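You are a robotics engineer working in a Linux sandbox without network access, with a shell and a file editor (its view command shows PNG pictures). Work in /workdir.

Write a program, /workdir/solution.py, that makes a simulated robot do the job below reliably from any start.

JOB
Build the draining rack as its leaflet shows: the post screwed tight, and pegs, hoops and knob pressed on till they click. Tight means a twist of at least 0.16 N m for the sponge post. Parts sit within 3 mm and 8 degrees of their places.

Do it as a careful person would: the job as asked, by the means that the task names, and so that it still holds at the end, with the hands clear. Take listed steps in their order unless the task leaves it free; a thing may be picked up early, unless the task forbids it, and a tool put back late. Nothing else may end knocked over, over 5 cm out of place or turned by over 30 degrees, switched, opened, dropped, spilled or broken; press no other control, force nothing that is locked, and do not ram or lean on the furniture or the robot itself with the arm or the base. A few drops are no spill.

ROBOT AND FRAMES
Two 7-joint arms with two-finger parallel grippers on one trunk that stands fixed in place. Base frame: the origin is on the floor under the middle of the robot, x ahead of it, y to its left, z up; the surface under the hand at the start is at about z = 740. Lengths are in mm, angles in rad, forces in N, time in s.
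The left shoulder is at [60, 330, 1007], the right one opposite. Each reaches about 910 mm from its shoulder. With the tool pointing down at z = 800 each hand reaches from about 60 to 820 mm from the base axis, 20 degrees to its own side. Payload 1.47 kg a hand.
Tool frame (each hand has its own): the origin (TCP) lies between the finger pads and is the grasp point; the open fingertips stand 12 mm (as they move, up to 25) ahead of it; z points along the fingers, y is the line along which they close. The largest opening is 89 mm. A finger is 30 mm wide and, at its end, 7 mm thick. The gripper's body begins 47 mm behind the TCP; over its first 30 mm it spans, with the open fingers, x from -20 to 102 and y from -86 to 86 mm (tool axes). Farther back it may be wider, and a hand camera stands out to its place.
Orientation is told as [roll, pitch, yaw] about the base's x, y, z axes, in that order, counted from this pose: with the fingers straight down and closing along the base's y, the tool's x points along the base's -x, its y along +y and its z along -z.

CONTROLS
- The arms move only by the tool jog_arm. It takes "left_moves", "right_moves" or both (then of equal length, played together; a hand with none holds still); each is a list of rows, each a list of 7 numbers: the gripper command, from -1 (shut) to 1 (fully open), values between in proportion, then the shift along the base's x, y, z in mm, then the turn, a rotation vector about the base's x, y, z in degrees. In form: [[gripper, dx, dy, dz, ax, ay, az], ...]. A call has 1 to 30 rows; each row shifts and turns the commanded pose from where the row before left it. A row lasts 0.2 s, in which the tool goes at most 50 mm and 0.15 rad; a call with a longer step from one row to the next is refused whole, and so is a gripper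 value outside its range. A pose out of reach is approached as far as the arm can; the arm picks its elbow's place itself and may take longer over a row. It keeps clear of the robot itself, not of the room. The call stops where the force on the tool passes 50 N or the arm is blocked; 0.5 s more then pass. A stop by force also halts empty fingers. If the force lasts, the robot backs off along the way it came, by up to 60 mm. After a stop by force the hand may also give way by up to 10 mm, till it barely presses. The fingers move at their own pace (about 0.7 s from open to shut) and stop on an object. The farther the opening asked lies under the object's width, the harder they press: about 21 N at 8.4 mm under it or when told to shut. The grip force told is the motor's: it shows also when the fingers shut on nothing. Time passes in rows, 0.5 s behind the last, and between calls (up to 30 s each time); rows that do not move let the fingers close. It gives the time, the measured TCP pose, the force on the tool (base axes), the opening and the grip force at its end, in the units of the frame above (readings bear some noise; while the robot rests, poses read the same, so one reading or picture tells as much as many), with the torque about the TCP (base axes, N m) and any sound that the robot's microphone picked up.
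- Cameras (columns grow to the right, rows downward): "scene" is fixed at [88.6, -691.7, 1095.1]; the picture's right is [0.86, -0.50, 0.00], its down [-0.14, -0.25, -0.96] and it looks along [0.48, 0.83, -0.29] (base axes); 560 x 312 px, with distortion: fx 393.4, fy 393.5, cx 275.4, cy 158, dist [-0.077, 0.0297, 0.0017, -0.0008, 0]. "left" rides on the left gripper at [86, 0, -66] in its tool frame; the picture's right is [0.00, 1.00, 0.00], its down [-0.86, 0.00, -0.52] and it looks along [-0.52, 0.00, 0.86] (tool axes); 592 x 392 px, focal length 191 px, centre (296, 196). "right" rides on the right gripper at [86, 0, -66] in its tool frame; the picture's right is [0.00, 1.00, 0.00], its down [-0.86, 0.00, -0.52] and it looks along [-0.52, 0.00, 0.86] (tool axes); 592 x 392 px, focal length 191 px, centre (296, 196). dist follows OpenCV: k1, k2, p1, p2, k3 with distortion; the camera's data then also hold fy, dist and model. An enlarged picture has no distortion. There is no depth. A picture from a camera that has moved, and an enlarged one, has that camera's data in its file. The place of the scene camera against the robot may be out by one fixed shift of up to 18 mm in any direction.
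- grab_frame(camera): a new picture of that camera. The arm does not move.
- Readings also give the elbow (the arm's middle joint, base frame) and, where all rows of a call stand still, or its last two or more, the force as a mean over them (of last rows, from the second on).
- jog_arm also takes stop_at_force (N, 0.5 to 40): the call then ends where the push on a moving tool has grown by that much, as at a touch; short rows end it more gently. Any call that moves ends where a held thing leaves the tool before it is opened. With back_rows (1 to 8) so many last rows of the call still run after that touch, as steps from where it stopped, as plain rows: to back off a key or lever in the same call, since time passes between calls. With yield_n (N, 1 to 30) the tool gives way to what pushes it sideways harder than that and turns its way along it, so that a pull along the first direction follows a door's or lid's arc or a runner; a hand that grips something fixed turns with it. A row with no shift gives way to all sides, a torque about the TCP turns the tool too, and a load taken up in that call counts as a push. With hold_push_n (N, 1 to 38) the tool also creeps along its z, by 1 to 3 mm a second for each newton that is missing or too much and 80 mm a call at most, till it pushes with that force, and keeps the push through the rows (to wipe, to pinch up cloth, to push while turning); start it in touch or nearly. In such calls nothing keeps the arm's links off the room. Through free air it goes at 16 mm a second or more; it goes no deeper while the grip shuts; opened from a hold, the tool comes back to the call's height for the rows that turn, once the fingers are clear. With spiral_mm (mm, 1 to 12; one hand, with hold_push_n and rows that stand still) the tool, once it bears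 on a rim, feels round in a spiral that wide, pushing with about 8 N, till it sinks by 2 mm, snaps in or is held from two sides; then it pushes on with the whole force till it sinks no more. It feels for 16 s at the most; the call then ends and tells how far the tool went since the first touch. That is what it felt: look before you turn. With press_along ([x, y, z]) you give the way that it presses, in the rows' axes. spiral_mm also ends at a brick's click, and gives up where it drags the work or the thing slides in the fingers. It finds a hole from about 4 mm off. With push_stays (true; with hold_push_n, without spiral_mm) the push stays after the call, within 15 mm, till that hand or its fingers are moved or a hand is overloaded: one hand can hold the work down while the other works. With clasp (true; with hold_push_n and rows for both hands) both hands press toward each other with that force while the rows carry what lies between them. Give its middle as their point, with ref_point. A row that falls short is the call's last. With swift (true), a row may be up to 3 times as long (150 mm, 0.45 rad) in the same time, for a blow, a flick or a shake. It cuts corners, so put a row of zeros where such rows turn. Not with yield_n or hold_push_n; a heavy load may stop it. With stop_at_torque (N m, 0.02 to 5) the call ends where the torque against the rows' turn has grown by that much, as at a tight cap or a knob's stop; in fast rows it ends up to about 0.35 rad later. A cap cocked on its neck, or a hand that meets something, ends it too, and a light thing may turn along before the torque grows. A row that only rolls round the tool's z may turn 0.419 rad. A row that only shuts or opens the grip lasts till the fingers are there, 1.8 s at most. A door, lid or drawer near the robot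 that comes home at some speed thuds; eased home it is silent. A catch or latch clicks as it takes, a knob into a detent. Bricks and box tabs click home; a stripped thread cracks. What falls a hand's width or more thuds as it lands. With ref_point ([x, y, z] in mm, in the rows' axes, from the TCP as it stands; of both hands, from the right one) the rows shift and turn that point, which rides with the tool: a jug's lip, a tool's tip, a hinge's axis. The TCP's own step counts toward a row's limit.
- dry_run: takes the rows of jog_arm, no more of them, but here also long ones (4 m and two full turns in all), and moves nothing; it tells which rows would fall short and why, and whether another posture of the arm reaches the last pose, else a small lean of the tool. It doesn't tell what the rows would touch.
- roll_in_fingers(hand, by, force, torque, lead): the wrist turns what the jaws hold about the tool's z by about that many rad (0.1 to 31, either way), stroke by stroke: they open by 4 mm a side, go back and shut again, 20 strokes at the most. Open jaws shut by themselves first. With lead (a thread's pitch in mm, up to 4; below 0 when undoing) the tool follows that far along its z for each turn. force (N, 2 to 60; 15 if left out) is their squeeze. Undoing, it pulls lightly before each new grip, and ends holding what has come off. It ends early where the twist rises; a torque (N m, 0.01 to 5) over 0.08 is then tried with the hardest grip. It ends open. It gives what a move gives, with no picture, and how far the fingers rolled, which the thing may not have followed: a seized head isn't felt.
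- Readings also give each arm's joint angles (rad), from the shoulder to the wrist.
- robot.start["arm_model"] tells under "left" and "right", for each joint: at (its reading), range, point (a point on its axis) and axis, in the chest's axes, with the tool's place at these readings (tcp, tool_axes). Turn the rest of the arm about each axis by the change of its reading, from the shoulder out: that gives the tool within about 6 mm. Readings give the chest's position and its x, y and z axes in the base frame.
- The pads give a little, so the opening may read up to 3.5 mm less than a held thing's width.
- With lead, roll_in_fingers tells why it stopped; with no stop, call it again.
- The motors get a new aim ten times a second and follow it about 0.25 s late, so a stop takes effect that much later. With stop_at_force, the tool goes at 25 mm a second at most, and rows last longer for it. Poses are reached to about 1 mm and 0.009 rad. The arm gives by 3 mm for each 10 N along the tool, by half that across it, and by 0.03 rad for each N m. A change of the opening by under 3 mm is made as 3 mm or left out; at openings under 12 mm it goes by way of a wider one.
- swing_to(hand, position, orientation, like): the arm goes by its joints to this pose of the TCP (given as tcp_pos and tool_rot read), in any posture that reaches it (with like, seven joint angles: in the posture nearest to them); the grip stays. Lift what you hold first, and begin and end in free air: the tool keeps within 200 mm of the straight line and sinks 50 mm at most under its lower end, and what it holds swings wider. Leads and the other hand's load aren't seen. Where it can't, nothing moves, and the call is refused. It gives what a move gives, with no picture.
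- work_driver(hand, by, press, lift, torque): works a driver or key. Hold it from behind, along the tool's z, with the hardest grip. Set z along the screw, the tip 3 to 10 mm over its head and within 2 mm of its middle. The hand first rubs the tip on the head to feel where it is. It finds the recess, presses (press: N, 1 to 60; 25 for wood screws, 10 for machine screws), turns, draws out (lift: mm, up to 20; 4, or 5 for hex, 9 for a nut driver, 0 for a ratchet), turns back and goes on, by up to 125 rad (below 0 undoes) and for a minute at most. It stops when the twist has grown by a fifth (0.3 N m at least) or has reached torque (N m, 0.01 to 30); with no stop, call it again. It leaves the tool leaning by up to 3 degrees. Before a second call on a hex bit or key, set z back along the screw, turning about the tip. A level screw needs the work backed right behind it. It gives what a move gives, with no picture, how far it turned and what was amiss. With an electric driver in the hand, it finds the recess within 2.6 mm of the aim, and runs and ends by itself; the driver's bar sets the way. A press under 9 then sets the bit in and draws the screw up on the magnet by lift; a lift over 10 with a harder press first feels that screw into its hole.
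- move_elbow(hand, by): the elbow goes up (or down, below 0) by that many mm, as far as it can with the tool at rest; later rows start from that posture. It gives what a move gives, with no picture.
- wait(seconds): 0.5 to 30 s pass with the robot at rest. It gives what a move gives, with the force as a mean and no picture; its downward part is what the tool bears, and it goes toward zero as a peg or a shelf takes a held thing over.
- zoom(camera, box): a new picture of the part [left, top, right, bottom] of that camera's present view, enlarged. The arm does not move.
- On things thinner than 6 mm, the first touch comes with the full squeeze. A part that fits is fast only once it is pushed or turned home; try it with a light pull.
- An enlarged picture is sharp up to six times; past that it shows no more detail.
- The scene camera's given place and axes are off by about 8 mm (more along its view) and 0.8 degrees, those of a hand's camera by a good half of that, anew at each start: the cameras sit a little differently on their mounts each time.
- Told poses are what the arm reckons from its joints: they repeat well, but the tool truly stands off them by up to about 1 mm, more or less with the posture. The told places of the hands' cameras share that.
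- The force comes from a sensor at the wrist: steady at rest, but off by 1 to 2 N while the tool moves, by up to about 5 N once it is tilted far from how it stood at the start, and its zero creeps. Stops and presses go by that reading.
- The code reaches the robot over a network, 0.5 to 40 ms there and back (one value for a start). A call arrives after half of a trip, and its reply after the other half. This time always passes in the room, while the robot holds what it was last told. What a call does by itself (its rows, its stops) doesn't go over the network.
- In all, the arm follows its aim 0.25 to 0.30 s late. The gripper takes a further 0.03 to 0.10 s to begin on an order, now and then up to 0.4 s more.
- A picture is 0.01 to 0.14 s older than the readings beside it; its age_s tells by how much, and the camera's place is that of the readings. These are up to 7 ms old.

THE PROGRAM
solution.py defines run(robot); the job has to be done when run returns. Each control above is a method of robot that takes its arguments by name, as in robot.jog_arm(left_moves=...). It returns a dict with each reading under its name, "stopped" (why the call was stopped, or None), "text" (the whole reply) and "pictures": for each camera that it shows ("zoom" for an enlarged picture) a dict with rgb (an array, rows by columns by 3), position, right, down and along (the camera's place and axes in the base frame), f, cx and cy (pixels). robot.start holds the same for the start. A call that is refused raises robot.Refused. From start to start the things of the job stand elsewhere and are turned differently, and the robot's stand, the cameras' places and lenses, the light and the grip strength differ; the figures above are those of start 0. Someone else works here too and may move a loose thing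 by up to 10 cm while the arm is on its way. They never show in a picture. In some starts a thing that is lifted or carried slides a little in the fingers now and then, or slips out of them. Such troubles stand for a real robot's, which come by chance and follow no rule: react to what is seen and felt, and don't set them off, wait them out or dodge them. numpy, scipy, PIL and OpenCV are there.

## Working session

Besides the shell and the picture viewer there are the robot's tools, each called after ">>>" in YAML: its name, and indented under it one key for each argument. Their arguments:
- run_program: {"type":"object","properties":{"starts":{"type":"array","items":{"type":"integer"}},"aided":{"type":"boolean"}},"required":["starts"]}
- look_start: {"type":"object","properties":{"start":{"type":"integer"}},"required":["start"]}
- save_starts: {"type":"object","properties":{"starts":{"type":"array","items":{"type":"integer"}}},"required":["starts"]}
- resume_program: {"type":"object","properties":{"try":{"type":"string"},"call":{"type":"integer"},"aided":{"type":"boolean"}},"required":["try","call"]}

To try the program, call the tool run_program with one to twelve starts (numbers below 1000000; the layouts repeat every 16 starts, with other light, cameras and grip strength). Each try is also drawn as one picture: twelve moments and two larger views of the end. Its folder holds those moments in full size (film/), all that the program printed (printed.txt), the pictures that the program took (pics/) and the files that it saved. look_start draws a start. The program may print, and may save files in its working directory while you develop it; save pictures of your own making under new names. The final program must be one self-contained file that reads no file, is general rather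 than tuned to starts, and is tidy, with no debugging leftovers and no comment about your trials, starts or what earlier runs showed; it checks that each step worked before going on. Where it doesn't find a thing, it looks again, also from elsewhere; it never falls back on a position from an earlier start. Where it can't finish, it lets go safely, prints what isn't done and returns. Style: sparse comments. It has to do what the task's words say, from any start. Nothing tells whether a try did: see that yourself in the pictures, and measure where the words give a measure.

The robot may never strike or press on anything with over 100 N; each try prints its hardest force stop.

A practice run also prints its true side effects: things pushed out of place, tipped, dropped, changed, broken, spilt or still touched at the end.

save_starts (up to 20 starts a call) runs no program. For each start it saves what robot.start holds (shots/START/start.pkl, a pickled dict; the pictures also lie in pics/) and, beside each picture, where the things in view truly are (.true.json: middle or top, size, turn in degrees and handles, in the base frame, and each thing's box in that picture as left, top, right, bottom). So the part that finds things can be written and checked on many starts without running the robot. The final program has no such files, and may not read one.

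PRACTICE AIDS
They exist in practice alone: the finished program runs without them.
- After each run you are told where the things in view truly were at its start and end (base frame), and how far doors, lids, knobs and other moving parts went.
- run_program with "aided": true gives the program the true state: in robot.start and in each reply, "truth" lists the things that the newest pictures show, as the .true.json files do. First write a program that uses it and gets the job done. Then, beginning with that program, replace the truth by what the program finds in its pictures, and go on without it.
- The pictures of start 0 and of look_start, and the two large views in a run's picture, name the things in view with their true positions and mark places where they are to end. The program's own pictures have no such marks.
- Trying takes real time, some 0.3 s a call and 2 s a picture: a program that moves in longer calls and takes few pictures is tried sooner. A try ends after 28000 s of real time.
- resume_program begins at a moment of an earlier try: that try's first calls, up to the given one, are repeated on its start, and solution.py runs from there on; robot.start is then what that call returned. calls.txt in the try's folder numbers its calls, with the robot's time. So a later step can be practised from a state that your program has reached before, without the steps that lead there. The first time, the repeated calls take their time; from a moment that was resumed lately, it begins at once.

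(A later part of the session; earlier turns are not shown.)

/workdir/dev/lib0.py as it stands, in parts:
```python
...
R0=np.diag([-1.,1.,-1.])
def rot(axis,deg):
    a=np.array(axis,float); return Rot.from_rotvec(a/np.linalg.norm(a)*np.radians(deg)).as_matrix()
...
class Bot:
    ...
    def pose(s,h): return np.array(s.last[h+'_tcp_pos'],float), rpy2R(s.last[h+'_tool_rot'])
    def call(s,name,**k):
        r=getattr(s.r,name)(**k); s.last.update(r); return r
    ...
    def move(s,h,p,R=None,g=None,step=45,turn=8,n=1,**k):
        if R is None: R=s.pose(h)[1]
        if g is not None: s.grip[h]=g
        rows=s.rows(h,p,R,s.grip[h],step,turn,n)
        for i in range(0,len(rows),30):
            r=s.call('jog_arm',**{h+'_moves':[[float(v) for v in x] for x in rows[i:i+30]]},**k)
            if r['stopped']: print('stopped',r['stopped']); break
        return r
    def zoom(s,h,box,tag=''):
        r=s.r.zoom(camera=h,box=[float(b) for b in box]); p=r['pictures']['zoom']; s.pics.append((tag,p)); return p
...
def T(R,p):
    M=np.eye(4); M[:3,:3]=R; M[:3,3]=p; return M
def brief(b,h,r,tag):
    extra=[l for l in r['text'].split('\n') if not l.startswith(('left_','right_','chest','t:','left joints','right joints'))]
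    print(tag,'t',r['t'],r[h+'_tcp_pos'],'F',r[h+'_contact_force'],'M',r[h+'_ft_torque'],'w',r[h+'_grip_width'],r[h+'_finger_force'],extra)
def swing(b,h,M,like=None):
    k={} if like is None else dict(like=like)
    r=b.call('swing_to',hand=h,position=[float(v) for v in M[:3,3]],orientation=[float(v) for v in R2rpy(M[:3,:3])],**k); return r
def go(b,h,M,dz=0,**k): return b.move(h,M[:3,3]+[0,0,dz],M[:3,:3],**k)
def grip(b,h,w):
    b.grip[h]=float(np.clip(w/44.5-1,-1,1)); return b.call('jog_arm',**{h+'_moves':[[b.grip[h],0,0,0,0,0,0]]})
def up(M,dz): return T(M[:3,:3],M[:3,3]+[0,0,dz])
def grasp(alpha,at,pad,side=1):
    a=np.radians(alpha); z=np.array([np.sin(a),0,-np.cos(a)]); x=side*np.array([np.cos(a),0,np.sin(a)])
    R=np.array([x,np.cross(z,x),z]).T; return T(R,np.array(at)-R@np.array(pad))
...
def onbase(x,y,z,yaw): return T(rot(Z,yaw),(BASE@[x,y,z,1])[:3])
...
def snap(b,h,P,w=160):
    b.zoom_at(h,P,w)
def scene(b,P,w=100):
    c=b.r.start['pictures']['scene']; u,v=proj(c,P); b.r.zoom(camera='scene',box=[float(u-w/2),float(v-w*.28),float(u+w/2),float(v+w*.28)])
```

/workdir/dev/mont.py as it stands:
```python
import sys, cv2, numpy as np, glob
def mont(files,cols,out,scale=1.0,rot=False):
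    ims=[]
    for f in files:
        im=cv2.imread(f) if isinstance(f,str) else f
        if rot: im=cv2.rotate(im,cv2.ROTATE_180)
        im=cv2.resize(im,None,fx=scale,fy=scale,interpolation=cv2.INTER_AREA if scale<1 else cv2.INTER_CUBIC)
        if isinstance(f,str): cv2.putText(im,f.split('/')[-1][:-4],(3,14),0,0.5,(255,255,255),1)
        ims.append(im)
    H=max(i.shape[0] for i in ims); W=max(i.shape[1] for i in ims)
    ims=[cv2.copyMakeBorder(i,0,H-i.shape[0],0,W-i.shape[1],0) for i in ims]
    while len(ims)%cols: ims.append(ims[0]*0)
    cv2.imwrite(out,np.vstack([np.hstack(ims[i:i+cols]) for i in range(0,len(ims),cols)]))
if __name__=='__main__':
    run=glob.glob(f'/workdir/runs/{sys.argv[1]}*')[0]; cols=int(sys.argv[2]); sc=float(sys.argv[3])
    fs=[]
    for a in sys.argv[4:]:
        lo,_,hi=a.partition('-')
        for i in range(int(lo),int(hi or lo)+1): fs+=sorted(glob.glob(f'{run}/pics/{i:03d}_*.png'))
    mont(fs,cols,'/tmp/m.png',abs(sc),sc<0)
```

View /tmp/m.png

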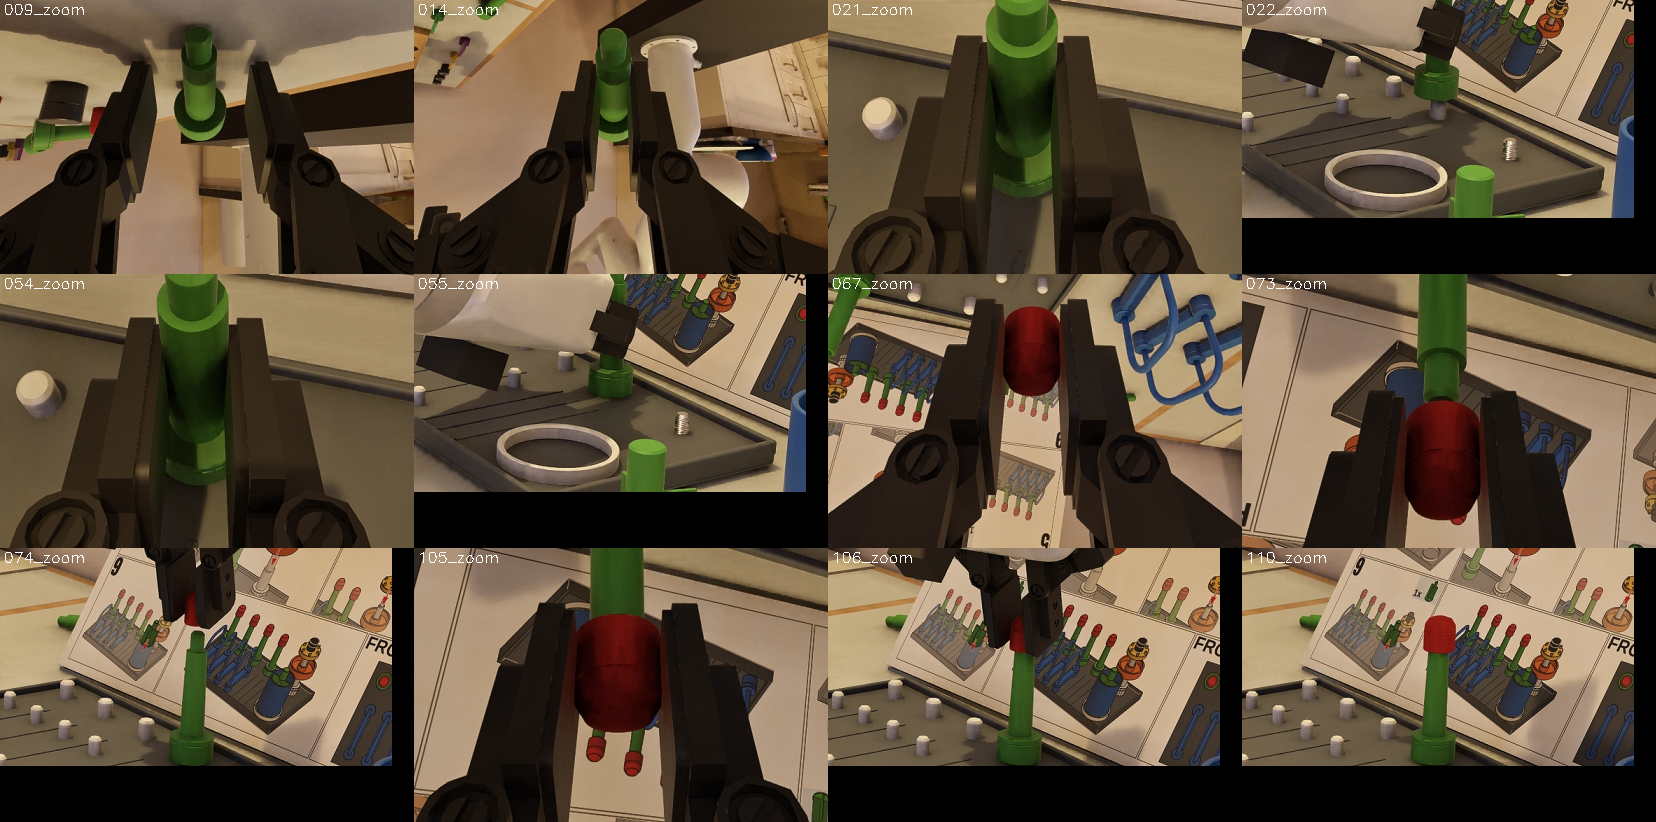

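```bash
cd /workdir; cat >> dev/lib0.py <<'EOF'
def press(b,h,d,f,tag,step=2):
    n=int(np.ceil(d/step))
    r=b.call('jog_arm',**{h+'_moves':[[b.grip[h],0,0,-d/n,0,0,0]]*n},stop_at_force=f); brief(b,h,r,tag); return r
def take(b,h,M,w,sw=True):
    if sw: swing(b,h,up(M,200))
    else: go(b,h,M,200)
    grip(b,h,w); go(b,h,M,30); go(b,h,M,0,step=10); go(b,h,M,0)
    brief(b,h,grip(b,h,0),'shut'); go(b,h,M,20,step=10); go(b,h,M,200)
EOF
cat dev/lib0.py > solution.py; cat >> solution.py <<'EOF'
def run(robot):
    b=Bot(robot); h='left'
    b.move('right',[400,-400,1050])
    hoop=T(rot(Z,-119+90),[552,277,740]); G=grasp(10,[0,0,75],[0,0,12],-1)
    take(b,h,hoop@G,35); snap(b,h,b.pose(h)[0],300)
    D=onbase(-118,-25,12,-1.84)@G; go(b,h,D,150); go(b,h,D,16); go(b,h,D,16); P=onbase(-118,-25,40,0)[:3,3]; snap(b,h,P,250); brief(b,h,b.call('wait',seconds=.5),'hover')
    press(b,h,25,5,'hoop'); press(b,h,20,15,'hoop'); press(b,h,20,15,'hoop'); snap(b,h,P,250); scene(b,P)
    brief(b,h,grip(b,h,25),'open'); go(b,h,D,150); b.move('left',[400,450,1050])
    h='right'
    post=T(rot(Z,-172.4)@rot(Y,97.2),[526.7,-168.6,757]); G=grasp(65,[0,0,42],[10,0,20])
    take(b,h,post@G,45); snap(b,h,b.pose(h)[0],300); brief(b,h,b.call('wait',seconds=1),'weight')
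    D=T(rot(Z,20),[520,-130,740])@G; swing(b,h,up(D,200)); go(b,h,D,12); go(b,h,D,12); P=np.array([520,-130,790]); scene(b,P,130)
    press(b,h,20,4,'stand'); brief(b,h,grip(b,h,45),'open'); go(b,h,D,200); scene(b,P,130)
    G=grasp(0,[0,0,108],[0,0,-30],-1); M=T(rot(Z,-20),[520,-130,740])@G
    take(b,h,M,40); snap(b,h,b.pose(h)[0],300)
    D=onbase(94,51,12,-20)@G; go(b,h,D,100); go(b,h,D,18); go(b,h,D,18); P=onbase(94,51,40,0)[:3,3]; snap(b,h,P,200); scene(b,P); brief(b,h,b.call('wait',seconds=.5),'hover')
    press(b,h,20,5,'post'); scene(b,P)
    for i in range(4):
        r=b.call('roll_in_fingers',hand=h,by=12,force=30,torque=.25,lead=1.25); brief(b,h,r,'roll'); print(r['right_tool_rot'],r['stopped']); scene(b,P)
        if 'twist' in r['text'] or 'tight' in r['text']: break
    b.grip[h]=r['right_grip_width']/44.5-1
    grip(b,h,40); go(b,h,T(b.pose(h)[1],b.pose(h)[0]),150)
EOF
```

```text
(no output)
```

>>> run_program:
  starts: [0]

```text
start 0: the program crashed; ended at 40 s after 38 calls; force stops 0; side effects: dr post is still touched; picture: runs/007_start0/film.png
truly, at the start (base frame, mm): draining rack base middle [637.0, 6.0, 752.0], turned -92.0 degrees; peg tip middle [421.0, 197.0, 750.0], turned 54.0 degrees; peg tip middle [519.0, 69.0, 750.0], turned -105.0 degrees; peg tip middle [498.0, 203.0, 750.0], turned -26.0 degrees; peg tip middle [523.0, 363.0, 750.0], turned -176.0 degrees; cutlery beaker middle [660.0, -231.0, 780.0], turned -94.0 degrees; cutlery divider middle [514.0, -248.0, 788.0], turned -19.0 degrees; sponge dish middle [572.0, -330.0, 747.0], turned 80.0 degrees; brush hanger middle [501.0, -29.0, 747.0], turned -171.0 degrees; plate hoop middle [552.0, 277.0, 779.0], turned -119.0 degrees; plate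 hoop middle [675.0, 321.0, 779.0], turned -112.0 degrees; plate hoop middle [674.0, 258.0, 779.0], turned -106.0 degrees; plate hoop middle [632.0, 200.0, 779.0], turned -84.0 degrees; cup peg middle [833.0, 269.0, 750.0], turned 43.0 degrees; cup peg middle [427.0, 68.0, 750.0], turned -108.0 degrees; cup peg middle [412.0, 286.0, 750.0], turned -177.0 degrees
truly, at the end (base frame, mm): draining rack base middle [637.0, 6.0, 752.0], turned -92.0 degrees; peg tip middle [421.0, 197.0, 750.0], turned 54.0 degrees; peg tip middle [519.0, 69.0, 750.0], turned -105.0 degrees; peg tip middle [498.0, 203.0, 750.0], turned -26.0 degrees; peg tip middle [523.0, 363.0, 750.0], turned -176.0 degrees; cutlery beaker middle [660.0, -231.0, 780.0], turned -94.0 degrees; cutlery divider middle [514.0, -248.0, 788.0], turned -19.0 degrees; sponge dish middle [572.0, -330.0, 747.0], turned 80.0 degrees; brush hanger middle [501.0, -29.0, 747.0], turned -171.0 degrees; plate hoop middle [618.0, 173.0, 764.0], turned 88.0 degrees; plate hoop middle [675.0, 321.0, 779.0], turned -112.0 degrees; plate hoop middle [676.0, 268.0, 780.0], turned -108.0 degrees; plate hoop middle [627.0, 232.0, 757.0], turned -79.0 degrees; cup peg middle [833.0, 269.0, 750.0], turned 43.0 degrees; cup peg middle [427.0, 68.0, 750.0], turned -108.0 degrees; cup peg middle [412.0, 288.0, 750.0], turned 128.0 degrees
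shut t 10.9 [550.1, 277.4, 826.8] F [-0.2, 0.0, 0.2] M [0.01, -0.02, 0.01] w 5.7 20.0 []
hover t 17.8 [614.0, 125.0, 855.0] F [0.1, 0.0, 0.1] M [0.01, 0.02, 0.0] w 5.7 20.1 []
hoop t 19.4 [614.5, 125.3, 849.8] F [0.3, 0.1, 0.9] M [-0.02, 0.05, 0.01] w 5.7 19.7 ["stopped in row 5 (left hand): the force on the tool changed by as much as was asked; the commanded pose now lies on the row's line, as far along as the tool got"]
hoop t 21.2 [614.9, 124.2, 849.8] F [0.2, 0.0, 1.2] M [0.0, 0.01, 0.01] w 5.7 19.7 ["stopped in row 6 (left hand): the force on the tool changed by as much as was asked; the commanded pose now lies on the row's line, as far along as the tool got"]
hoop t 22.9 [614.1, 124.2, 849.9] F [-0.1, 0.1, 1.4] M [0.03, -0.01, 0.01] w 5.7 20.2 ["stopped in row 6 (left hand): the force on the tool changed by as much as was asked; the commanded pose now lies on the row's line, as far along as the tool got"]
open t 23.9 [613.9, 125.1, 850.2] F [0.1, -0.1, 0.3] M [0.02, 0.02, 0.01] w 24.7 0.1 []
shut t 35.2 [482.9, -174.8, 774.0] F [-1.0, 1.5, 2.4] M [-0.15, 0.04, -0.08] w 17.7 21.0 []
weight t 39.5 [483.1, -173.8, 973.6] F [-1.0, 1.6, 1.4] M [-0.22, 0.06, -0.13] w 17.7 20.9 []
Traceback (most recent call last):
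  File "solution.py", line 88, in run
    D=T(rot(Z,20),[520,-130,740])@G; swing(b,h,up(D,200)); go(b,h,D,12); go(b,h,D,12); P=np.array([520,-130,790]); scene(b,P,130)
                                     ~~~~~^^^^^^^^^^^^^^^
  File "solution.py", line 51, in swing
    r=b.call('swing_to',hand=h,position=[float(v) for v in M[:3,3]],orientation=[float(v) for v in R2rpy(M[:3,:3])],**k); return r
  File "solution.py", line 15, in call
    r=getattr(s.r,name)(**k); s.last.update(r); return r
Refused: it found no way there; nothing moved
```

```bash
cd /workdir; python3 - <<'EOF'
import sys; sys.path.insert(0,'dev')
from mont import *
mont(sorted(glob.glob('runs/007_start0/pics/*zoom.png'))+sorted(glob.glob('runs/007_start0/film/*.png'))[5:8],4,'/tmp/m.png',.7)
EOF
```

```text
(no output)
```

View /tmp/m.png

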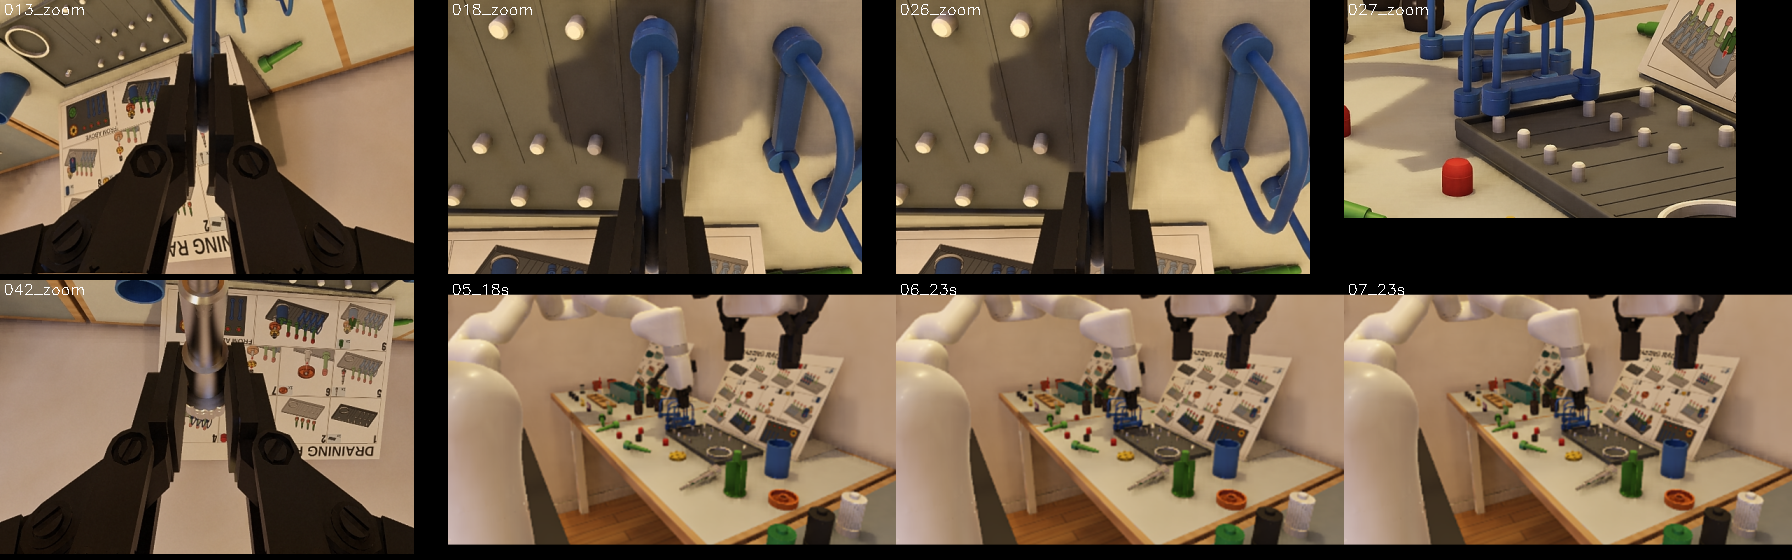

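```bash
cd /workdir; cat dev/lib0.py > solution.py; cat >> solution.py <<'EOF'
def ori(az,tilt,spin): return rot([-np.sin(np.radians(az)),np.cos(np.radians(az)),0],-tilt)@rot(Z,spin)@R0
def run(robot):
    b=Bot(robot); log=[]; h='right'
    b.move('left',[300,560,1050])
    t0=time.time()
    r=robot.dry_run(right_moves=[[1,100,0,-100,0,0,0],[1,250,0,0,0,0,0],[1,-250,0,0,0,0,120],[1,0,0,0,0,0,-300]]); print(r,time.time()-t0)
    r=robot.dry_run(right_moves=[[1,100,0,-100,0,0,0],[1,0,0,0,0,0,-170],[1,0,0,0,0,-60,0]]); print(r)
    cur=np.array([500,-21,1076,0,0,0.])
    rng=np.random.default_rng(0)
    T0=[(600,0,950,0,0,-180),(650,0,930,60,10,-180),(650,-100,930,60,-25,-180),(650,50,930,45,45,-150),(550,-250,930,0,-60,-250),(450,-100,930,-30,0,-90),(450,-100,930,0,40,0),(650,-100,930,45,0,0),(500,-130,930,60,25,-160),(400,-300,930,0,0,-90),(700,-350,930,20,0,0),(500,-21,1076,0,0,0)]
    def M(v):
        t=np.hypot(v[3],v[4]); return ori(np.degrees(np.arctan2(v[4],v[3])),t,v[5])
    for tg in T0:
        tg=np.array(tg,float); n=int(np.ceil(max(np.linalg.norm(tg[:3]-cur[:3])/45,np.linalg.norm(tg[3:]-cur[3:])/7.5)))
        W=[cur+(tg-cur)*k/n for k in range(n+1)]
        rows=[[1,*map(float,W[k+1][:3]-W[k][:3]),*map(float,Rot.from_matrix(M(W[k+1])@M(W[k]).T).as_rotvec(degrees=True))] for k in range(n)]
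        for i in range(0,n,30):
            r=b.call('jog_arm',right_moves=rows[i:i+30])
            if r['stopped']: print(r['stopped'])
        p,R=b.pose(h)
        print(tg,r['t'],r['right_joint angles'],r['right_elbow'],np.round(p-tg[:3],1),np.round(Rot.from_matrix(R@M(tg).T).magnitude(),3),r["right joints allow a turn about the tool's z of"],round(time.time()-t0))
        log.append(([(w[:3],M(w)) for w in W],r['right_joint angles']))
        cur=tg
    pickle.dump((robot.start['arm_model'],log),open('log.pkl','wb'))
EOF
```

```text
(no output)
```

>>> run_program:
  starts: [0]

```text
start 0: the program ran to its end; ended at 49 s after 15 calls; force stops 0; side effects: none; picture: runs/008_start0/film.png
truly, at the start (base frame, mm): draining rack base middle [637.0, 6.0, 752.0], turned -92.0 degrees; peg tip middle [421.0, 197.0, 750.0], turned 54.0 degrees; peg tip middle [519.0, 69.0, 750.0], turned -105.0 degrees; peg tip middle [498.0, 203.0, 750.0], turned -26.0 degrees; peg tip middle [523.0, 363.0, 750.0], turned -176.0 degrees; cutlery beaker middle [660.0, -231.0, 780.0], turned -94.0 degrees; cutlery divider middle [514.0, -248.0, 788.0], turned -19.0 degrees; sponge dish middle [572.0, -330.0, 747.0], turned 80.0 degrees; brush hanger middle [501.0, -29.0, 747.0], turned -171.0 degrees; plate hoop middle [552.0, 277.0, 779.0], turned -119.0 degrees; plate hoop middle [675.0, 321.0, 779.0], turned -112.0 degrees; plate hoop middle [674.0, 258.0, 779.0], turned -106.0 degrees; plate hoop middle [632.0, 200.0, 779.0], turned -84.0 degrees; cup peg middle [833.0, 269.0, 750.0], turned 43.0 degrees; cup peg middle [427.0, 68.0, 750.0], turned -108.0 degrees; cup peg middle [412.0, 286.0, 750.0], turned -177.0 degrees
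truly, at the end (base frame, mm): draining rack base middle [637.0, 6.0, 752.0], turned -92.0 degrees; peg tip middle [421.0, 197.0, 750.0], turned 54.0 degrees; peg tip middle [519.0, 69.0, 750.0], turned -105.0 degrees; peg tip middle [498.0, 203.0, 750.0], turned -26.0 degrees; peg tip middle [523.0, 363.0, 750.0], turned -176.0 degrees; cutlery beaker middle [660.0, -231.0, 780.0], turned -94.0 degrees; cutlery divider middle [514.0, -248.0, 788.0], turned -19.0 degrees; sponge dish middle [572.0, -330.0, 747.0], turned 80.0 degrees; brush hanger middle [501.0, -29.0, 747.0], turned -171.0 degrees; plate hoop middle [552.0, 277.0, 779.0], turned -119.0 degrees; plate hoop middle [675.0, 321.0, 779.0], turned -112.0 degrees; plate hoop middle [674.0, 258.0, 779.0], turned -106.0 degrees; plate hoop middle [632.0, 200.0, 779.0], turned -84.0 degrees; cup peg middle [833.0, 269.0, 750.0], turned 43.0 degrees; cup peg middle [427.0, 68.0, 750.0], turned -108.0 degrees; cup peg middle [412.0, 286.0, 750.0], turned -177.0 degrees
{'stopped': None, 'text': 'right hand would fall short: row 2, 3, 4 (row 2: the arm is stretched; short by 173.0 mm and 0.0 rad; another posture of the arm reaches the last pose)', 'right hand would fall short': 'row 2, 3, 4 (row 2: the arm is stretched; short by 173.0 mm and 0.0 rad; another posture of the arm reaches the last pose)', 'pictures': {}} 1.1335139274597168
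{'stopped': None, 'text': 'every row is in reach', 'every row is in reach': '', 'pictures': {}}
[ 600.    0.  950.    0.    0. -180.] 7.3 [0.559, 0.595, -0.014, 1.26, 0.007, 1.288, 0.545] [237.1, -221.0, 1219.9] [0.6 0.4 1.2] 0.003 [2.793, -3.84] 6
[ 650.    0.  930.   60.   10. -180.] 10.5 [1.532, 0.979, -1.356, 1.979, -0.874, -0.412, 1.915] [121.0, -83.0, 1161.1] [ 1.3 -0.8  1.7] 0.004 [5.236, -6.109] 10
[ 650. -100.  930.   60.  -25. -180.] 12.8 [1.569, 0.78, -1.223, 2.011, -1.007, 0.284, 1.639] [110.1, -111.0, 1203.1] [1.6 0.4 1.5] 0.002 [2.967, -4.887] 12
[ 650.   50.  930.   45.   45. -150.] 15.7 [1.033, 0.864, -0.916, 1.785, -0.845, -0.89, 1.363] [220.9, -141.9, 1173.0] [1.5 0.2 2. ] 0.007 [5.585, -5.76] 15
[ 550. -250.  930.    0.  -60. -250.] 21.6 [0.431, 0.517, 0.147, 1.672, -0.885, 1.693, 2.051] [228.7, -244.0, 1236.3] [0.5 0.5 1.5] 0.003 [1.047, -5.236] 20
[ 450. -100.  930.  -30.    0.  -90.] 27.0 [-0.197, 0.464, 0.754, 1.669, -0.042, 1.576, -0.991] [229.1, -326.9, 1251.9] [ 0.  -1.   1.1] 0.005 [4.189, -2.793] 26
[ 450. -100.  930.    0.   40.    0.] 30.8 [-1.323, 1.1, 1.703, 2.428, -0.691, 0.716, -2.323] [173.9, -567.0, 1146.0] [-0.5 -0.8  2.1] 0.008 [6.283, -1.047] 31
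[ 650. -100.  930.   45.    0.    0.] 33.9 [-0.506, 0.475, 1.007, 2.0, -1.571, 0.586, -1.564] [219.8, -368.2, 1254.9] [-0.7 -1.4  1.5] 0.004 [4.538, -1.396] 34
[ 500. -130.  930.   60.   25. -160.] 38.8 [-1.415, 1.018, 1.703, 2.686, -2.585, 0.747, 1.805] [149.0, -564.8, 1166.8] [-1.1 -2.7  0.9] 0.003 [2.094, -6.109] 39
[ 400. -300.  930.    0.    0.  -90.] 42.8 [-1.799, 0.922, 2.084, 2.475, -0.792, 1.335, -0.817] [55.1, -551.9, 1205.1] [ 0.  -3.2  0.9] 0.002 [4.363, -2.618] 42
[ 700. -350.  930.   20.    0.    0.] 45.9 [-1.052, 1.098, 1.524, 1.674, -1.306, 1.201, -2.506] [235.1, -531.0, 1138.0] [ 0.7 -2.5  0.9] 0.005 [6.109, -0.524] 45
[ 500.  -21. 1076.    0.    0.    0.] 48.6 [-0.403, 0.775, 1.634, 1.421, -0.791, 1.719, -2.035] [267.2, -360.9, 1218.0] [-0.4 -1.8  1.6] 0.005 [5.411, -1.222] 48
```

```bash
cd /workdir; cat > dev/ik1.py <<'EOF'
import pickle, numpy as np
from scipy.spatial.transform import Rotation as Rot
am,log=pickle.load(open('runs/008_start0/log.pkl','rb')); m=am['right']
at=np.array(m['at']); pt=np.array(m['point'])+[0,0,1007]; ax=np.array(m['axis']); ax/=np.linalg.norm(ax,axis=1)[:,None]
tcp=np.array(m['tcp'])+[0,0,1007]; TA=np.array(m['tool_axes']).T
def fk(q):
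    R=np.eye(3); t=np.zeros(3); A=[];P=[]
    for i in range(7):
        A.append(R@ax[i]); P.append(R@pt[i]+t)
        Q=Rot.from_rotvec(ax[i]*(q[i]-at[i])).as_matrix(); t=t+R@(pt[i]-Q@pt[i]); R=R@Q
    return R@tcp+t,R@TA,np.array(A),np.array(P)
def step(q,p,R):
    for _ in range(6):
        c,Rc,A,P=fk(q); J=np.vstack([np.cross(A,c-P).T/300,A.T]); e=np.r_[(p-c)/300,Rot.from_matrix(R@Rc.T).as_rotvec()]
        q=q+J.T@np.linalg.solve(J@J.T+1e-3*np.eye(6),e)
    return q
q=at.copy()
for W,qt in log:
    for p,R in W: q=step(q,p,R)
    print(q.round(2),np.round(qt,2),fk(q)[3][4].round(),fk(np.array(qt))[3][4].round(),(fk(np.array(qt))[0]-W[-1][0]).round(1)); q=np.array(qt)
EOF
python3 dev/ik1.py
```

```text
[ 0.57  0.59 -0.03  1.27  0.02  1.28  0.54] [ 0.56  0.6  -0.01  1.26  0.01  1.29  0.55] [ 535.  -39. 1197.] [ 536.  -38. 1199.] [0.6 0.9 1.6]
[ 1.54  1.07 -1.44  1.94 -1.   -0.48  2.12] [ 1.53  0.98 -1.36  1.98 -0.87 -0.41  1.92] [ 463. -103. 1075.] [ 457. -109. 1064.] [ 1.6 -1.3  1.6]
[ 1.56  0.76 -1.21  2.01 -1.05  0.3   1.67] [ 1.57  0.78 -1.22  2.01 -1.01  0.28  1.64] [ 432.  -82. 1067.] [ 432.  -82. 1066.] [1.4 0.3 1.2]
[ 1.06  0.89 -0.96  1.79 -0.83 -0.92  1.39] [ 1.03  0.86 -0.92  1.78 -0.84 -0.89  1.36] [ 532. -165. 1011.] [ 532. -164. 1012.] [1.2 1.2 2.3]
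[ 0.85  1.55 -1.73  0.76 -2.53 -1.71  4.3 ] [ 0.43  0.52  0.15  1.67 -0.88  1.69  2.05] [ 626.  -39. 1058.] [ 499.  -63. 1102.] [0.3 0.6 0.9]
[-0.2   0.47  0.76  1.67 -0.04  1.57 -0.99] [-0.2   0.46  0.75  1.67 -0.04  1.58 -0.99] [ 519. -142. 1175.] [ 518. -141. 1177.] [ 0.1 -0.8  1.2]
[-0.68 -0.16  0.92  2.38  1.04  0.98 -3.56] [-1.32  1.1   1.7   2.43 -0.69  0.72 -2.32] [ 381. -235. 1139.] [ 396. -302. 1085.] [-0.4 -1.2  1.9]
[-0.47  0.46  0.97  2.   -1.56  0.57 -1.56] [-0.51  0.48  1.01  2.   -1.57  0.59 -1.56] [ 476. -176. 1105.] [ 475. -177. 1107.] [-0.8 -0.7  1.7]
[-1.4   0.99  1.7   2.68 -2.59  0.75  1.83] [-1.42  1.02  1.7   2.69 -2.58  0.75  1.8 ] [ 328. -282. 1049.] [ 327. -286. 1048.] [-1.1 -2.7  1.2]
[-1.81  0.89  2.09  2.48 -0.77  1.31 -0.83] [-1.8   0.92  2.08  2.48 -0.79  1.34 -0.82] [ 344. -351. 1177.] [ 345. -356. 1178.] [-0.3 -3.1  0.7]
[-1.05  1.1   1.53  1.68 -1.31  1.19 -2.5 ] [-1.05  1.1   1.52  1.67 -1.31  1.2  -2.51] [ 559. -396. 1141.] [ 560. -398. 1143.] [ 0.6 -2.5  0.9]
[-0.39  0.78  1.63  1.41 -0.79  1.72 -2.03] [-0.4   0.78  1.63  1.42 -0.79  1.72 -2.04] [ 466.  -89. 1323.] [ 464.  -90. 1324.] [-0.6 -1.5  1.8]
```

```bash
cd /workdir; cat >> dev/lib0.py <<'EOF'
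def split(R):
    z=R[:,2]; a=np.cross(-Z,z); s=np.linalg.norm(a); w=a/max(s,1e-9)*np.arctan2(s,-z[2])
    Q=Rot.from_rotvec(w).as_matrix().T@R@R0; return np.array([w[0],w[1],np.arctan2(Q[1,0],Q[0,0])])
def join(v): return Rot.from_rotvec([v[0],v[1],0]).as_matrix()@rot(Z,np.degrees(v[2]))@R0
def swing(b,h,M):
    p,R=b.pose(h); a=split(R); c=split(M[:3,:3])
    for v in (a,c):
        if h=='right' and v[2]>.7: v[2]-=2*np.pi
        if h=='left' and v[2]<-.7: v[2]+=2*np.pi
    n=int(np.ceil(max(np.linalg.norm(M[:3,3]-p)/45,np.linalg.norm(c-a)/.14,1)))
    Rs=[join(a+(c-a)*k/n) for k in range(n+1)]
    rows=[[b.grip[h],*map(float,(M[:3,3]-p)/n),*map(float,Rot.from_matrix(Rs[k+1]@Rs[k].T).as_rotvec(degrees=True))] for k in range(n)]
    for i in range(0,n,30):
        r=b.call('jog_arm',**{h+'_moves':rows[i:i+30]})
        if r['stopped']: print(r['stopped'])
EOF
cat dev/lib0.py > solution.py; cat >> solution.py <<'EOF'
def run(robot):
    b=Bot(robot); b.move('left',[400,450,1050])
    h='right'
    post=T(rot(Z,-172.4)@rot(Y,97.2),[526.7,-168.6,757]); G=grasp(65,[0,0,42],[10,0,20])
    take(b,h,post@G,45)
    D=T(rot(Z,20),[520,-130,740])@G; swing(b,h,up(D,200)); go(b,h,D,12); go(b,h,D,12); P=np.array([520,-130,790]); scene(b,P,130)
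    press(b,h,20,4,'stand'); brief(b,h,grip(b,h,45),'open'); go(b,h,D,200); scene(b,P,130)
    G=grasp(0,[0,0,108],[0,0,-30],-1); M=T(rot(Z,-20),[520,-130,740])@G
    take(b,h,M,40); snap(b,h,b.pose(h)[0],300)
    D=onbase(94,51,12,-20)@G; go(b,h,D,100); go(b,h,D,18); go(b,h,D,18); P=onbase(94,51,40,0)[:3,3]; snap(b,h,P,200); scene(b,P); brief(b,h,b.call('wait',seconds=.5),'hover')
    press(b,h,20,5,'post'); scene(b,P)
    for i in range(3):
        r=b.call('roll_in_fingers',hand=h,by=12,force=30,torque=.25,lead=1.25); brief(b,h,r,'roll'); print(r['right_tool_rot'],r['stopped']); scene(b,P)
    b.grip[h]=r['right_grip_width']/44.5-1
    grip(b,h,40); go(b,h,T(b.pose(h)[1],b.pose(h)[0]),150)
EOF
```

```text
(no output)
```

>>> run_program:
  starts: [0]

```text
start 0: the program ran to its end; ended at 71 s after 44 calls; force stops 0; side effects: none; picture: runs/009_start0/film.png
truly, at the start (base frame, mm): draining rack base middle [637.0, 6.0, 752.0], turned -92.0 degrees; peg tip middle [421.0, 197.0, 750.0], turned 54.0 degrees; peg tip middle [519.0, 69.0, 750.0], turned -105.0 degrees; peg tip middle [498.0, 203.0, 750.0], turned -26.0 degrees; peg tip middle [523.0, 363.0, 750.0], turned -176.0 degrees; cutlery beaker middle [660.0, -231.0, 780.0], turned -94.0 degrees; cutlery divider middle [514.0, -248.0, 788.0], turned -19.0 degrees; sponge dish middle [572.0, -330.0, 747.0], turned 80.0 degrees; brush hanger middle [501.0, -29.0, 747.0], turned -171.0 degrees; plate hoop middle [552.0, 277.0, 779.0], turned -119.0 degrees; plate hoop middle [675.0, 321.0, 779.0], turned -112.0 degrees; plate hoop middle [674.0, 258.0, 779.0], turned -106.0 degrees; plate hoop middle [632.0, 200.0, 779.0], turned -84.0 degrees; cup peg middle [833.0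, 269.0, 750.0], turned 43.0 degrees; cup peg middle [427.0, 68.0, 750.0], turned -108.0 degrees; cup peg middle [412.0, 286.0, 750.0], turned -177.0 degrees
truly, at the end (base frame, mm): draining rack base middle [637.0, 6.0, 752.0], turned -92.0 degrees; peg tip middle [421.0, 197.0, 750.0], turned 54.0 degrees; peg tip middle [519.0, 69.0, 750.0], turned -105.0 degrees; peg tip middle [498.0, 203.0, 750.0], turned -26.0 degrees; peg tip middle [523.0, 363.0, 750.0], turned -176.0 degrees; cutlery beaker middle [660.0, -231.0, 780.0], turned -94.0 degrees; cutlery divider middle [514.0, -248.0, 788.0], turned -19.0 degrees; sponge dish middle [572.0, -330.0, 747.0], turned 80.0 degrees; brush hanger middle [501.0, -29.0, 747.0], turned -171.0 degrees; plate hoop middle [552.0, 277.0, 779.0], turned -119.0 degrees; plate hoop middle [675.0, 321.0, 779.0], turned -112.0 degrees; plate hoop middle [674.0, 258.0, 779.0], turned -106.0 degrees; plate hoop middle [632.0, 200.0, 779.0], turned -84.0 degrees; cup peg middle [833.0, 269.0, 750.0], turned 43.0 degrees; cup peg middle [427.0, 68.0, 750.0], turned -108.0 degrees; cup peg middle [412.0, 286.0, 750.0], turned -177.0 degrees
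shut t 8.9 [484.1, -174.4, 774.3] F [-0.7, 1.2, 2.2] M [-0.21, 0.07, -0.12] w 17.7 21.1 []
stand t 21.2 [498.8, -137.5, 783.0] F [-2.3, 1.6, 4.9] M [-0.31, 0.44, -0.34] w 17.7 20.8 ["stopped in row 8 (right hand): the force on the tool changed by as much as was asked; the commanded pose now lies on the row's line, as far along as the tool got"]
open t 22.3 [498.8, -137.5, 783.0] F [-2.4, 2.1, 4.5] M [-0.34, 0.43, -0.38] w 44.7 0.0 []
shut t 33.9 [520.5, -130.1, 818.5] F [0.0, -0.1, 0.0] M [0.02, 0.01, 0.01] w 12.7 20.7 []
hover t 41.0 [684.9, -89.4, 847.9] F [-0.2, -0.1, -0.7] M [0.01, -0.03, 0.01] w 12.7 21.4 []
post t 42.7 [685.3, -89.2, 842.7] F [0.1, 0.0, 0.1] M [-0.02, 0.01, 0.01] w 12.7 20.5 ["stopped in row 6 (right hand): the force on the tool changed by as much as was asked; the commanded pose now lies on the row's line, as far along as the tool got"]
roll t 63.9 [684.7, -87.5, 838.9] F [0.0, 0.1, 0.0] M [-0.02, 0.0, 0.01] w 0.0 17.5 ['fingers rolled: 5.411', 'strokes: 2', 'stopped: the grip shut on nothing']
[0.0, 0.007, -2.614] the grip shut on nothing
roll t 66.0 [684.7, -87.5, 838.9] F [-0.1, 0.1, 0.1] M [-0.02, -0.02, 0.01] w 0.0 17.0 ['fingers rolled: 0.0', 'strokes: 0', 'stopped: the jaws are shut, and hold nothing']
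[0.0, 0.007, -2.614] the jaws are shut, and hold nothing
roll t 68.0 [684.7, -87.5, 838.9] F [-0.1, 0.2, 0.1] M [-0.03, -0.02, 0.0] w 0.0 16.8 ['fingers rolled: 0.0', 'strokes: 0', 'stopped: the jaws are shut, and hold nothing']
[0.0, 0.007, -2.614] the jaws are shut, and hold nothing
```

```bash
cd /workdir; python3 - <<'EOF'
import sys; sys.path.insert(0,'dev')
from mont import *
mont(sorted(glob.glob('runs/009_start0/pics/*zoom.png'))[:8],4,'/tmp/m.png',.7)
EOF
```

```text
(no output)
```

View /tmp/m.png

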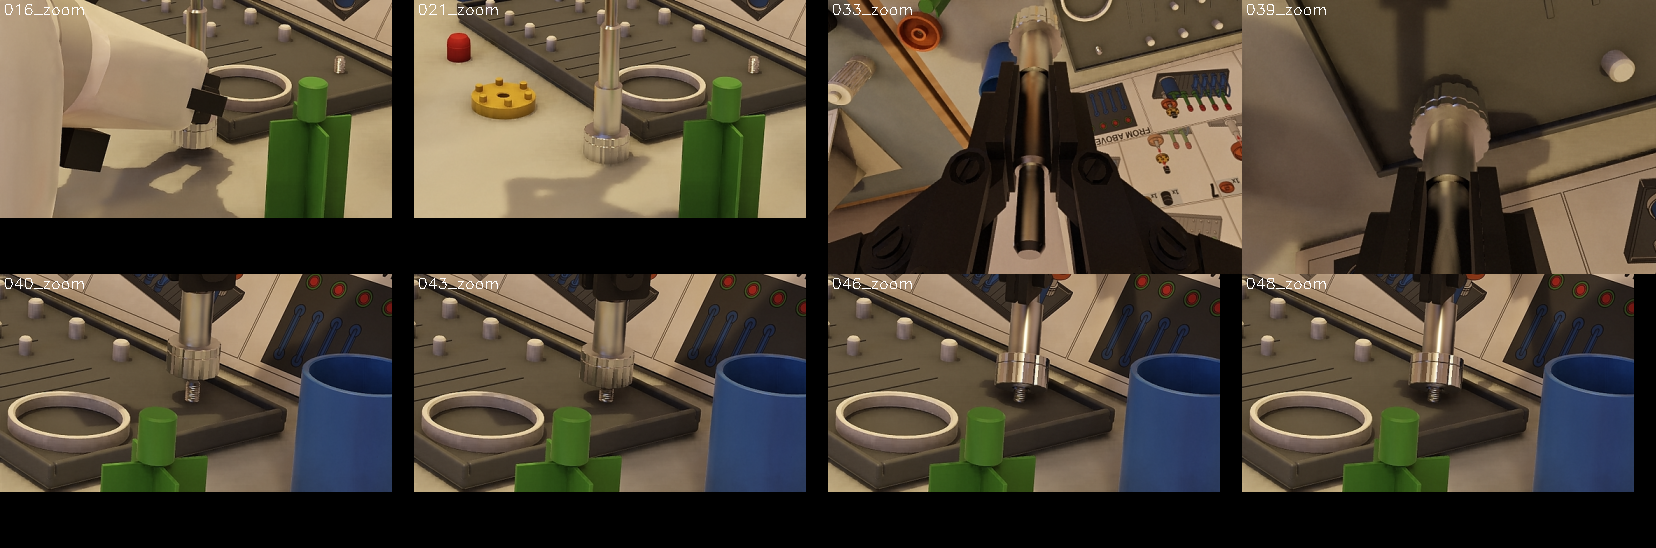

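```bash
cd /workdir; python3 - <<'EOF'
import cv2,glob,numpy as np
f=cv2.imread('runs/009_start0/film.png'); print(f.shape)
a=f[620:980,0:640][80:260,240:480]; b=f[600:1000,658:1262][100:340,180:420]
c=cv2.imread('runs/009_start0/pics/043_zoom.png')[:,180:400]; d=cv2.imread('runs/009_start0/pics/046_zoom.png')[:,180:400]
r=lambda i:cv2.resize(i,(int(i.shape[1]*480/i.shape[0]),480),interpolation=cv2.INTER_CUBIC)
cv2.imwrite('/tmp/m.png',np.hstack([r(c),r(d),r(a),r(b)]))
EOF
cat runs/009_start0/calls.txt | tail -12
```

```text
(1000, 1280, 3)
33 39.9 s zoom
34 41.0 s wait
35 42.7 s jog_arm
36 42.7 s zoom
37 63.9 s roll_in_fingers
38 64.0 s zoom
39 66.0 s roll_in_fingers
40 66.0 s zoom
41 68.0 s roll_in_fingers
42 68.1 s zoom
43 69.2 s jog_arm
44 71.3 s jog_arm
```

View /tmp/m.png

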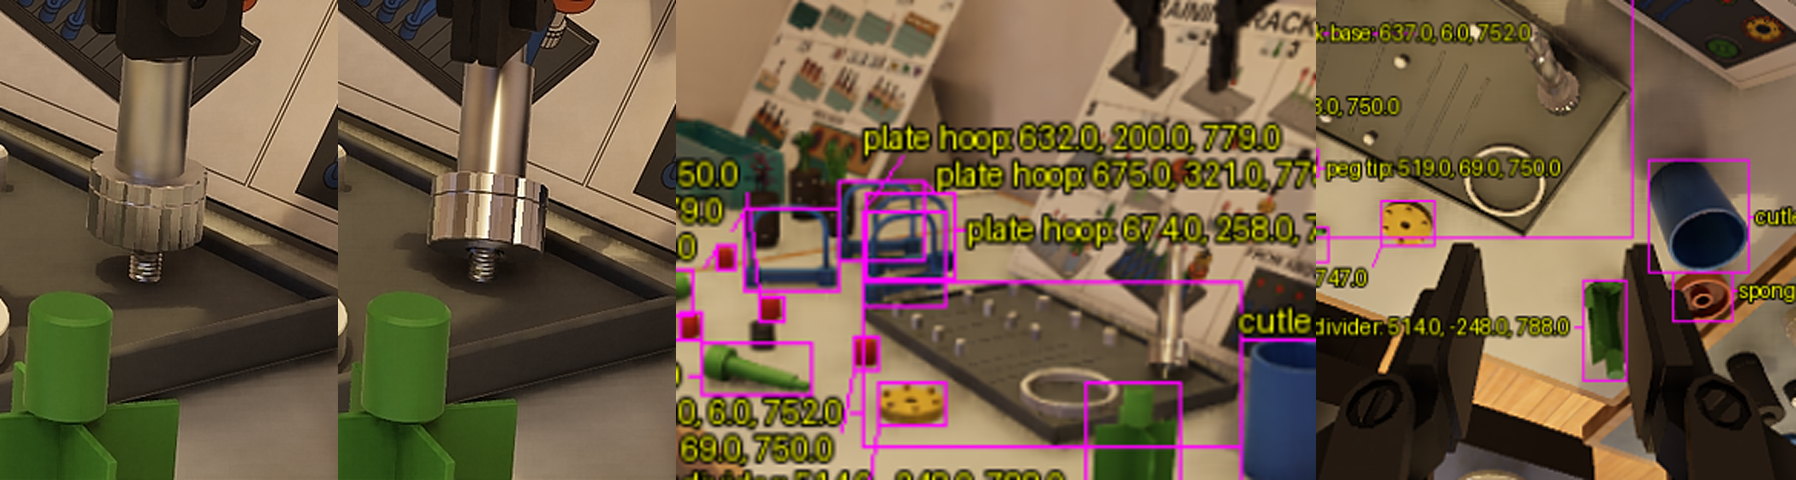

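```bash
cd /workdir; cat dev/lib0.py > solution.py; cat >> solution.py <<'EOF'
def run(robot):
    b=Bot(robot); h='right'; b.grip[h]=-1.
    def scene(): robot.zoom(camera='scene',box=[330,150,400,200])
    r=b.call('jog_arm',right_moves=[[-1,0,0,0,0,0,0]]*10,hold_push_n=6,spiral_mm=4); brief(b,h,r,'spiral'); scene()
    for i in range(3):
        r=b.call('jog_arm',right_moves=[[-1,0,0,0,0,0,-20]]*4,hold_push_n=5,stop_at_torque=.3); brief(b,h,r,'turn'); print(r['right_tool_rot'],r['right_joint angles'][6])
    scene()
    for i in range(5):
        r=b.call('roll_in_fingers',hand=h,by=9,force=30,torque=.25,lead=1.25); brief(b,h,r,'roll'); print(r['right_tool_rot'],r['stopped']); scene()
        if r['stopped']: break
    b.grip[h]=r['right_grip_width']/44.5-1
    grip(b,h,40); go(b,h,T(b.pose(h)[1],b.pose(h)[0]),150); scene()
EOF
```

```text
(no output)
```

>>> resume_program:
  try: "009_start0"
  call: 35

```text
start 0: the program ran to its end; ended at 154 s after 15 calls; force stops 0; side effects: none; picture: runs/010_start0/film.png
truly, at the start (base frame, mm): draining rack base middle [637.0, 6.0, 752.0], turned -92.0 degrees; peg tip middle [421.0, 197.0, 750.0], turned 54.0 degrees; peg tip middle [519.0, 69.0, 750.0], turned -105.0 degrees; peg tip middle [498.0, 203.0, 750.0], turned -26.0 degrees; peg tip middle [523.0, 363.0, 750.0], turned -176.0 degrees; cutlery beaker middle [660.0, -231.0, 780.0], turned -94.0 degrees; cutlery divider middle [514.0, -248.0, 788.0], turned -19.0 degrees; sponge dish middle [572.0, -330.0, 747.0], turned 80.0 degrees; brush hanger middle [501.0, -29.0, 747.0], turned -171.0 degrees; plate hoop middle [552.0, 277.0, 779.0], turned -119.0 degrees; plate hoop middle [675.0, 321.0, 779.0], turned -112.0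 degrees; plate hoop middle [674.0, 258.0, 779.0], turned -106.0 degrees; plate hoop middle [632.0, 200.0, 779.0], turned -84.0 degrees; cup peg middle [833.0, 269.0, 750.0], turned 43.0 degrees; cup peg middle [427.0, 68.0, 750.0], turned -108.0 degrees; cup peg middle [412.0, 286.0, 750.0], turned -177.0 degrees
truly, at the end (base frame, mm): draining rack base middle [636.0, 6.0, 752.0], turned -93.0 degrees; peg tip middle [421.0, 197.0, 750.0], turned 54.0 degrees; peg tip middle [519.0, 69.0, 750.0], turned -105.0 degrees; peg tip middle [498.0, 203.0, 750.0], turned -26.0 degrees; peg tip middle [523.0, 363.0, 750.0], turned -176.0 degrees; cutlery beaker middle [660.0, -231.0, 780.0], turned -94.0 degrees; cutlery divider middle [514.0, -248.0, 788.0], turned -19.0 degrees; sponge dish middle [572.0, -330.0, 747.0], turned 80.0 degrees; brush hanger middle [501.0, -29.0, 747.0], turned -171.0 degrees; plate hoop middle [552.0, 277.0, 779.0], turned -119.0 degrees; plate hoop middle [675.0, 321.0, 779.0], turned -112.0 degrees; plate hoop middle [674.0, 258.0, 779.0], turned -106.0 degrees; plate hoop middle [632.0, 200.0, 779.0], turned -84.0 degrees; cup peg middle [833.0, 269.0, 750.0], turned 43.0 degrees; cup peg middle [427.0, 68.0, 750.0], turned -108.0 degrees; cup peg middle [412.0, 286.0, 750.0], turned -177.0 degrees
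spiral t 46.9 [682.1, -92.2, 835.5] F [0.6, -0.6, 0.5] M [0.02, 0.06, 0.0] w 12.7 21.0 ['the right tool went since the first touch: [-3.6, -3.0, -7.0]', 'stopped in row 10 (right hand): it sank and bears again, or is held from two sides; the commanded pose is now the measured one']
turn t 48.3 [682.2, -92.1, 835.2] F [-2.3, -2.0, 4.7] M [0.03, 0.09, 0.03] w 12.7 21.0 []
[0.0, 0.002, -1.742] -0.988
turn t 49.6 [682.1, -92.2, 835.0] F [-1.0, -1.4, 3.3] M [0.12, 0.06, 0.02] w 12.7 20.8 []
[-0.002, -0.005, 3.14] 0.311
turn t 51.0 [681.9, -92.3, 834.6] F [-1.9, -1.0, 4.5] M [-0.03, 0.1, 0.05] w 12.7 21.2 []
[0.0, -0.002, 1.745] 1.607
roll t 87.9 [681.8, -92.4, 832.7] F [0.2, 0.0, 0.2] M [0.01, 0.02, 0.0] w 20.0 0.0 ['fingers rolled: 9.006', 'strokes: 4']
[0.0, -0.008, 2.166] None
roll t 126.1 [682.1, -92.4, 830.5] F [0.1, 0.0, 0.0] M [0.0, 0.03, 0.01] w 20.0 0.0 ['fingers rolled: 9.006', 'strokes: 5']
[-0.009, -0.014, 2.582] None
roll t 152.0 [682.0, -93.5, 830.2] F [0.2, 0.1, 0.2] M [-0.01, 0.04, 0.01] w 20.0 0.1 ['fingers rolled: 3.211', 'strokes: 4', 'stopped: it turns too hard, or the strokes slip, at about 0.15 N m']
[0.004, -0.019, 1.941] it turns too hard, or the strokes slip, at about 0.15 N m
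```

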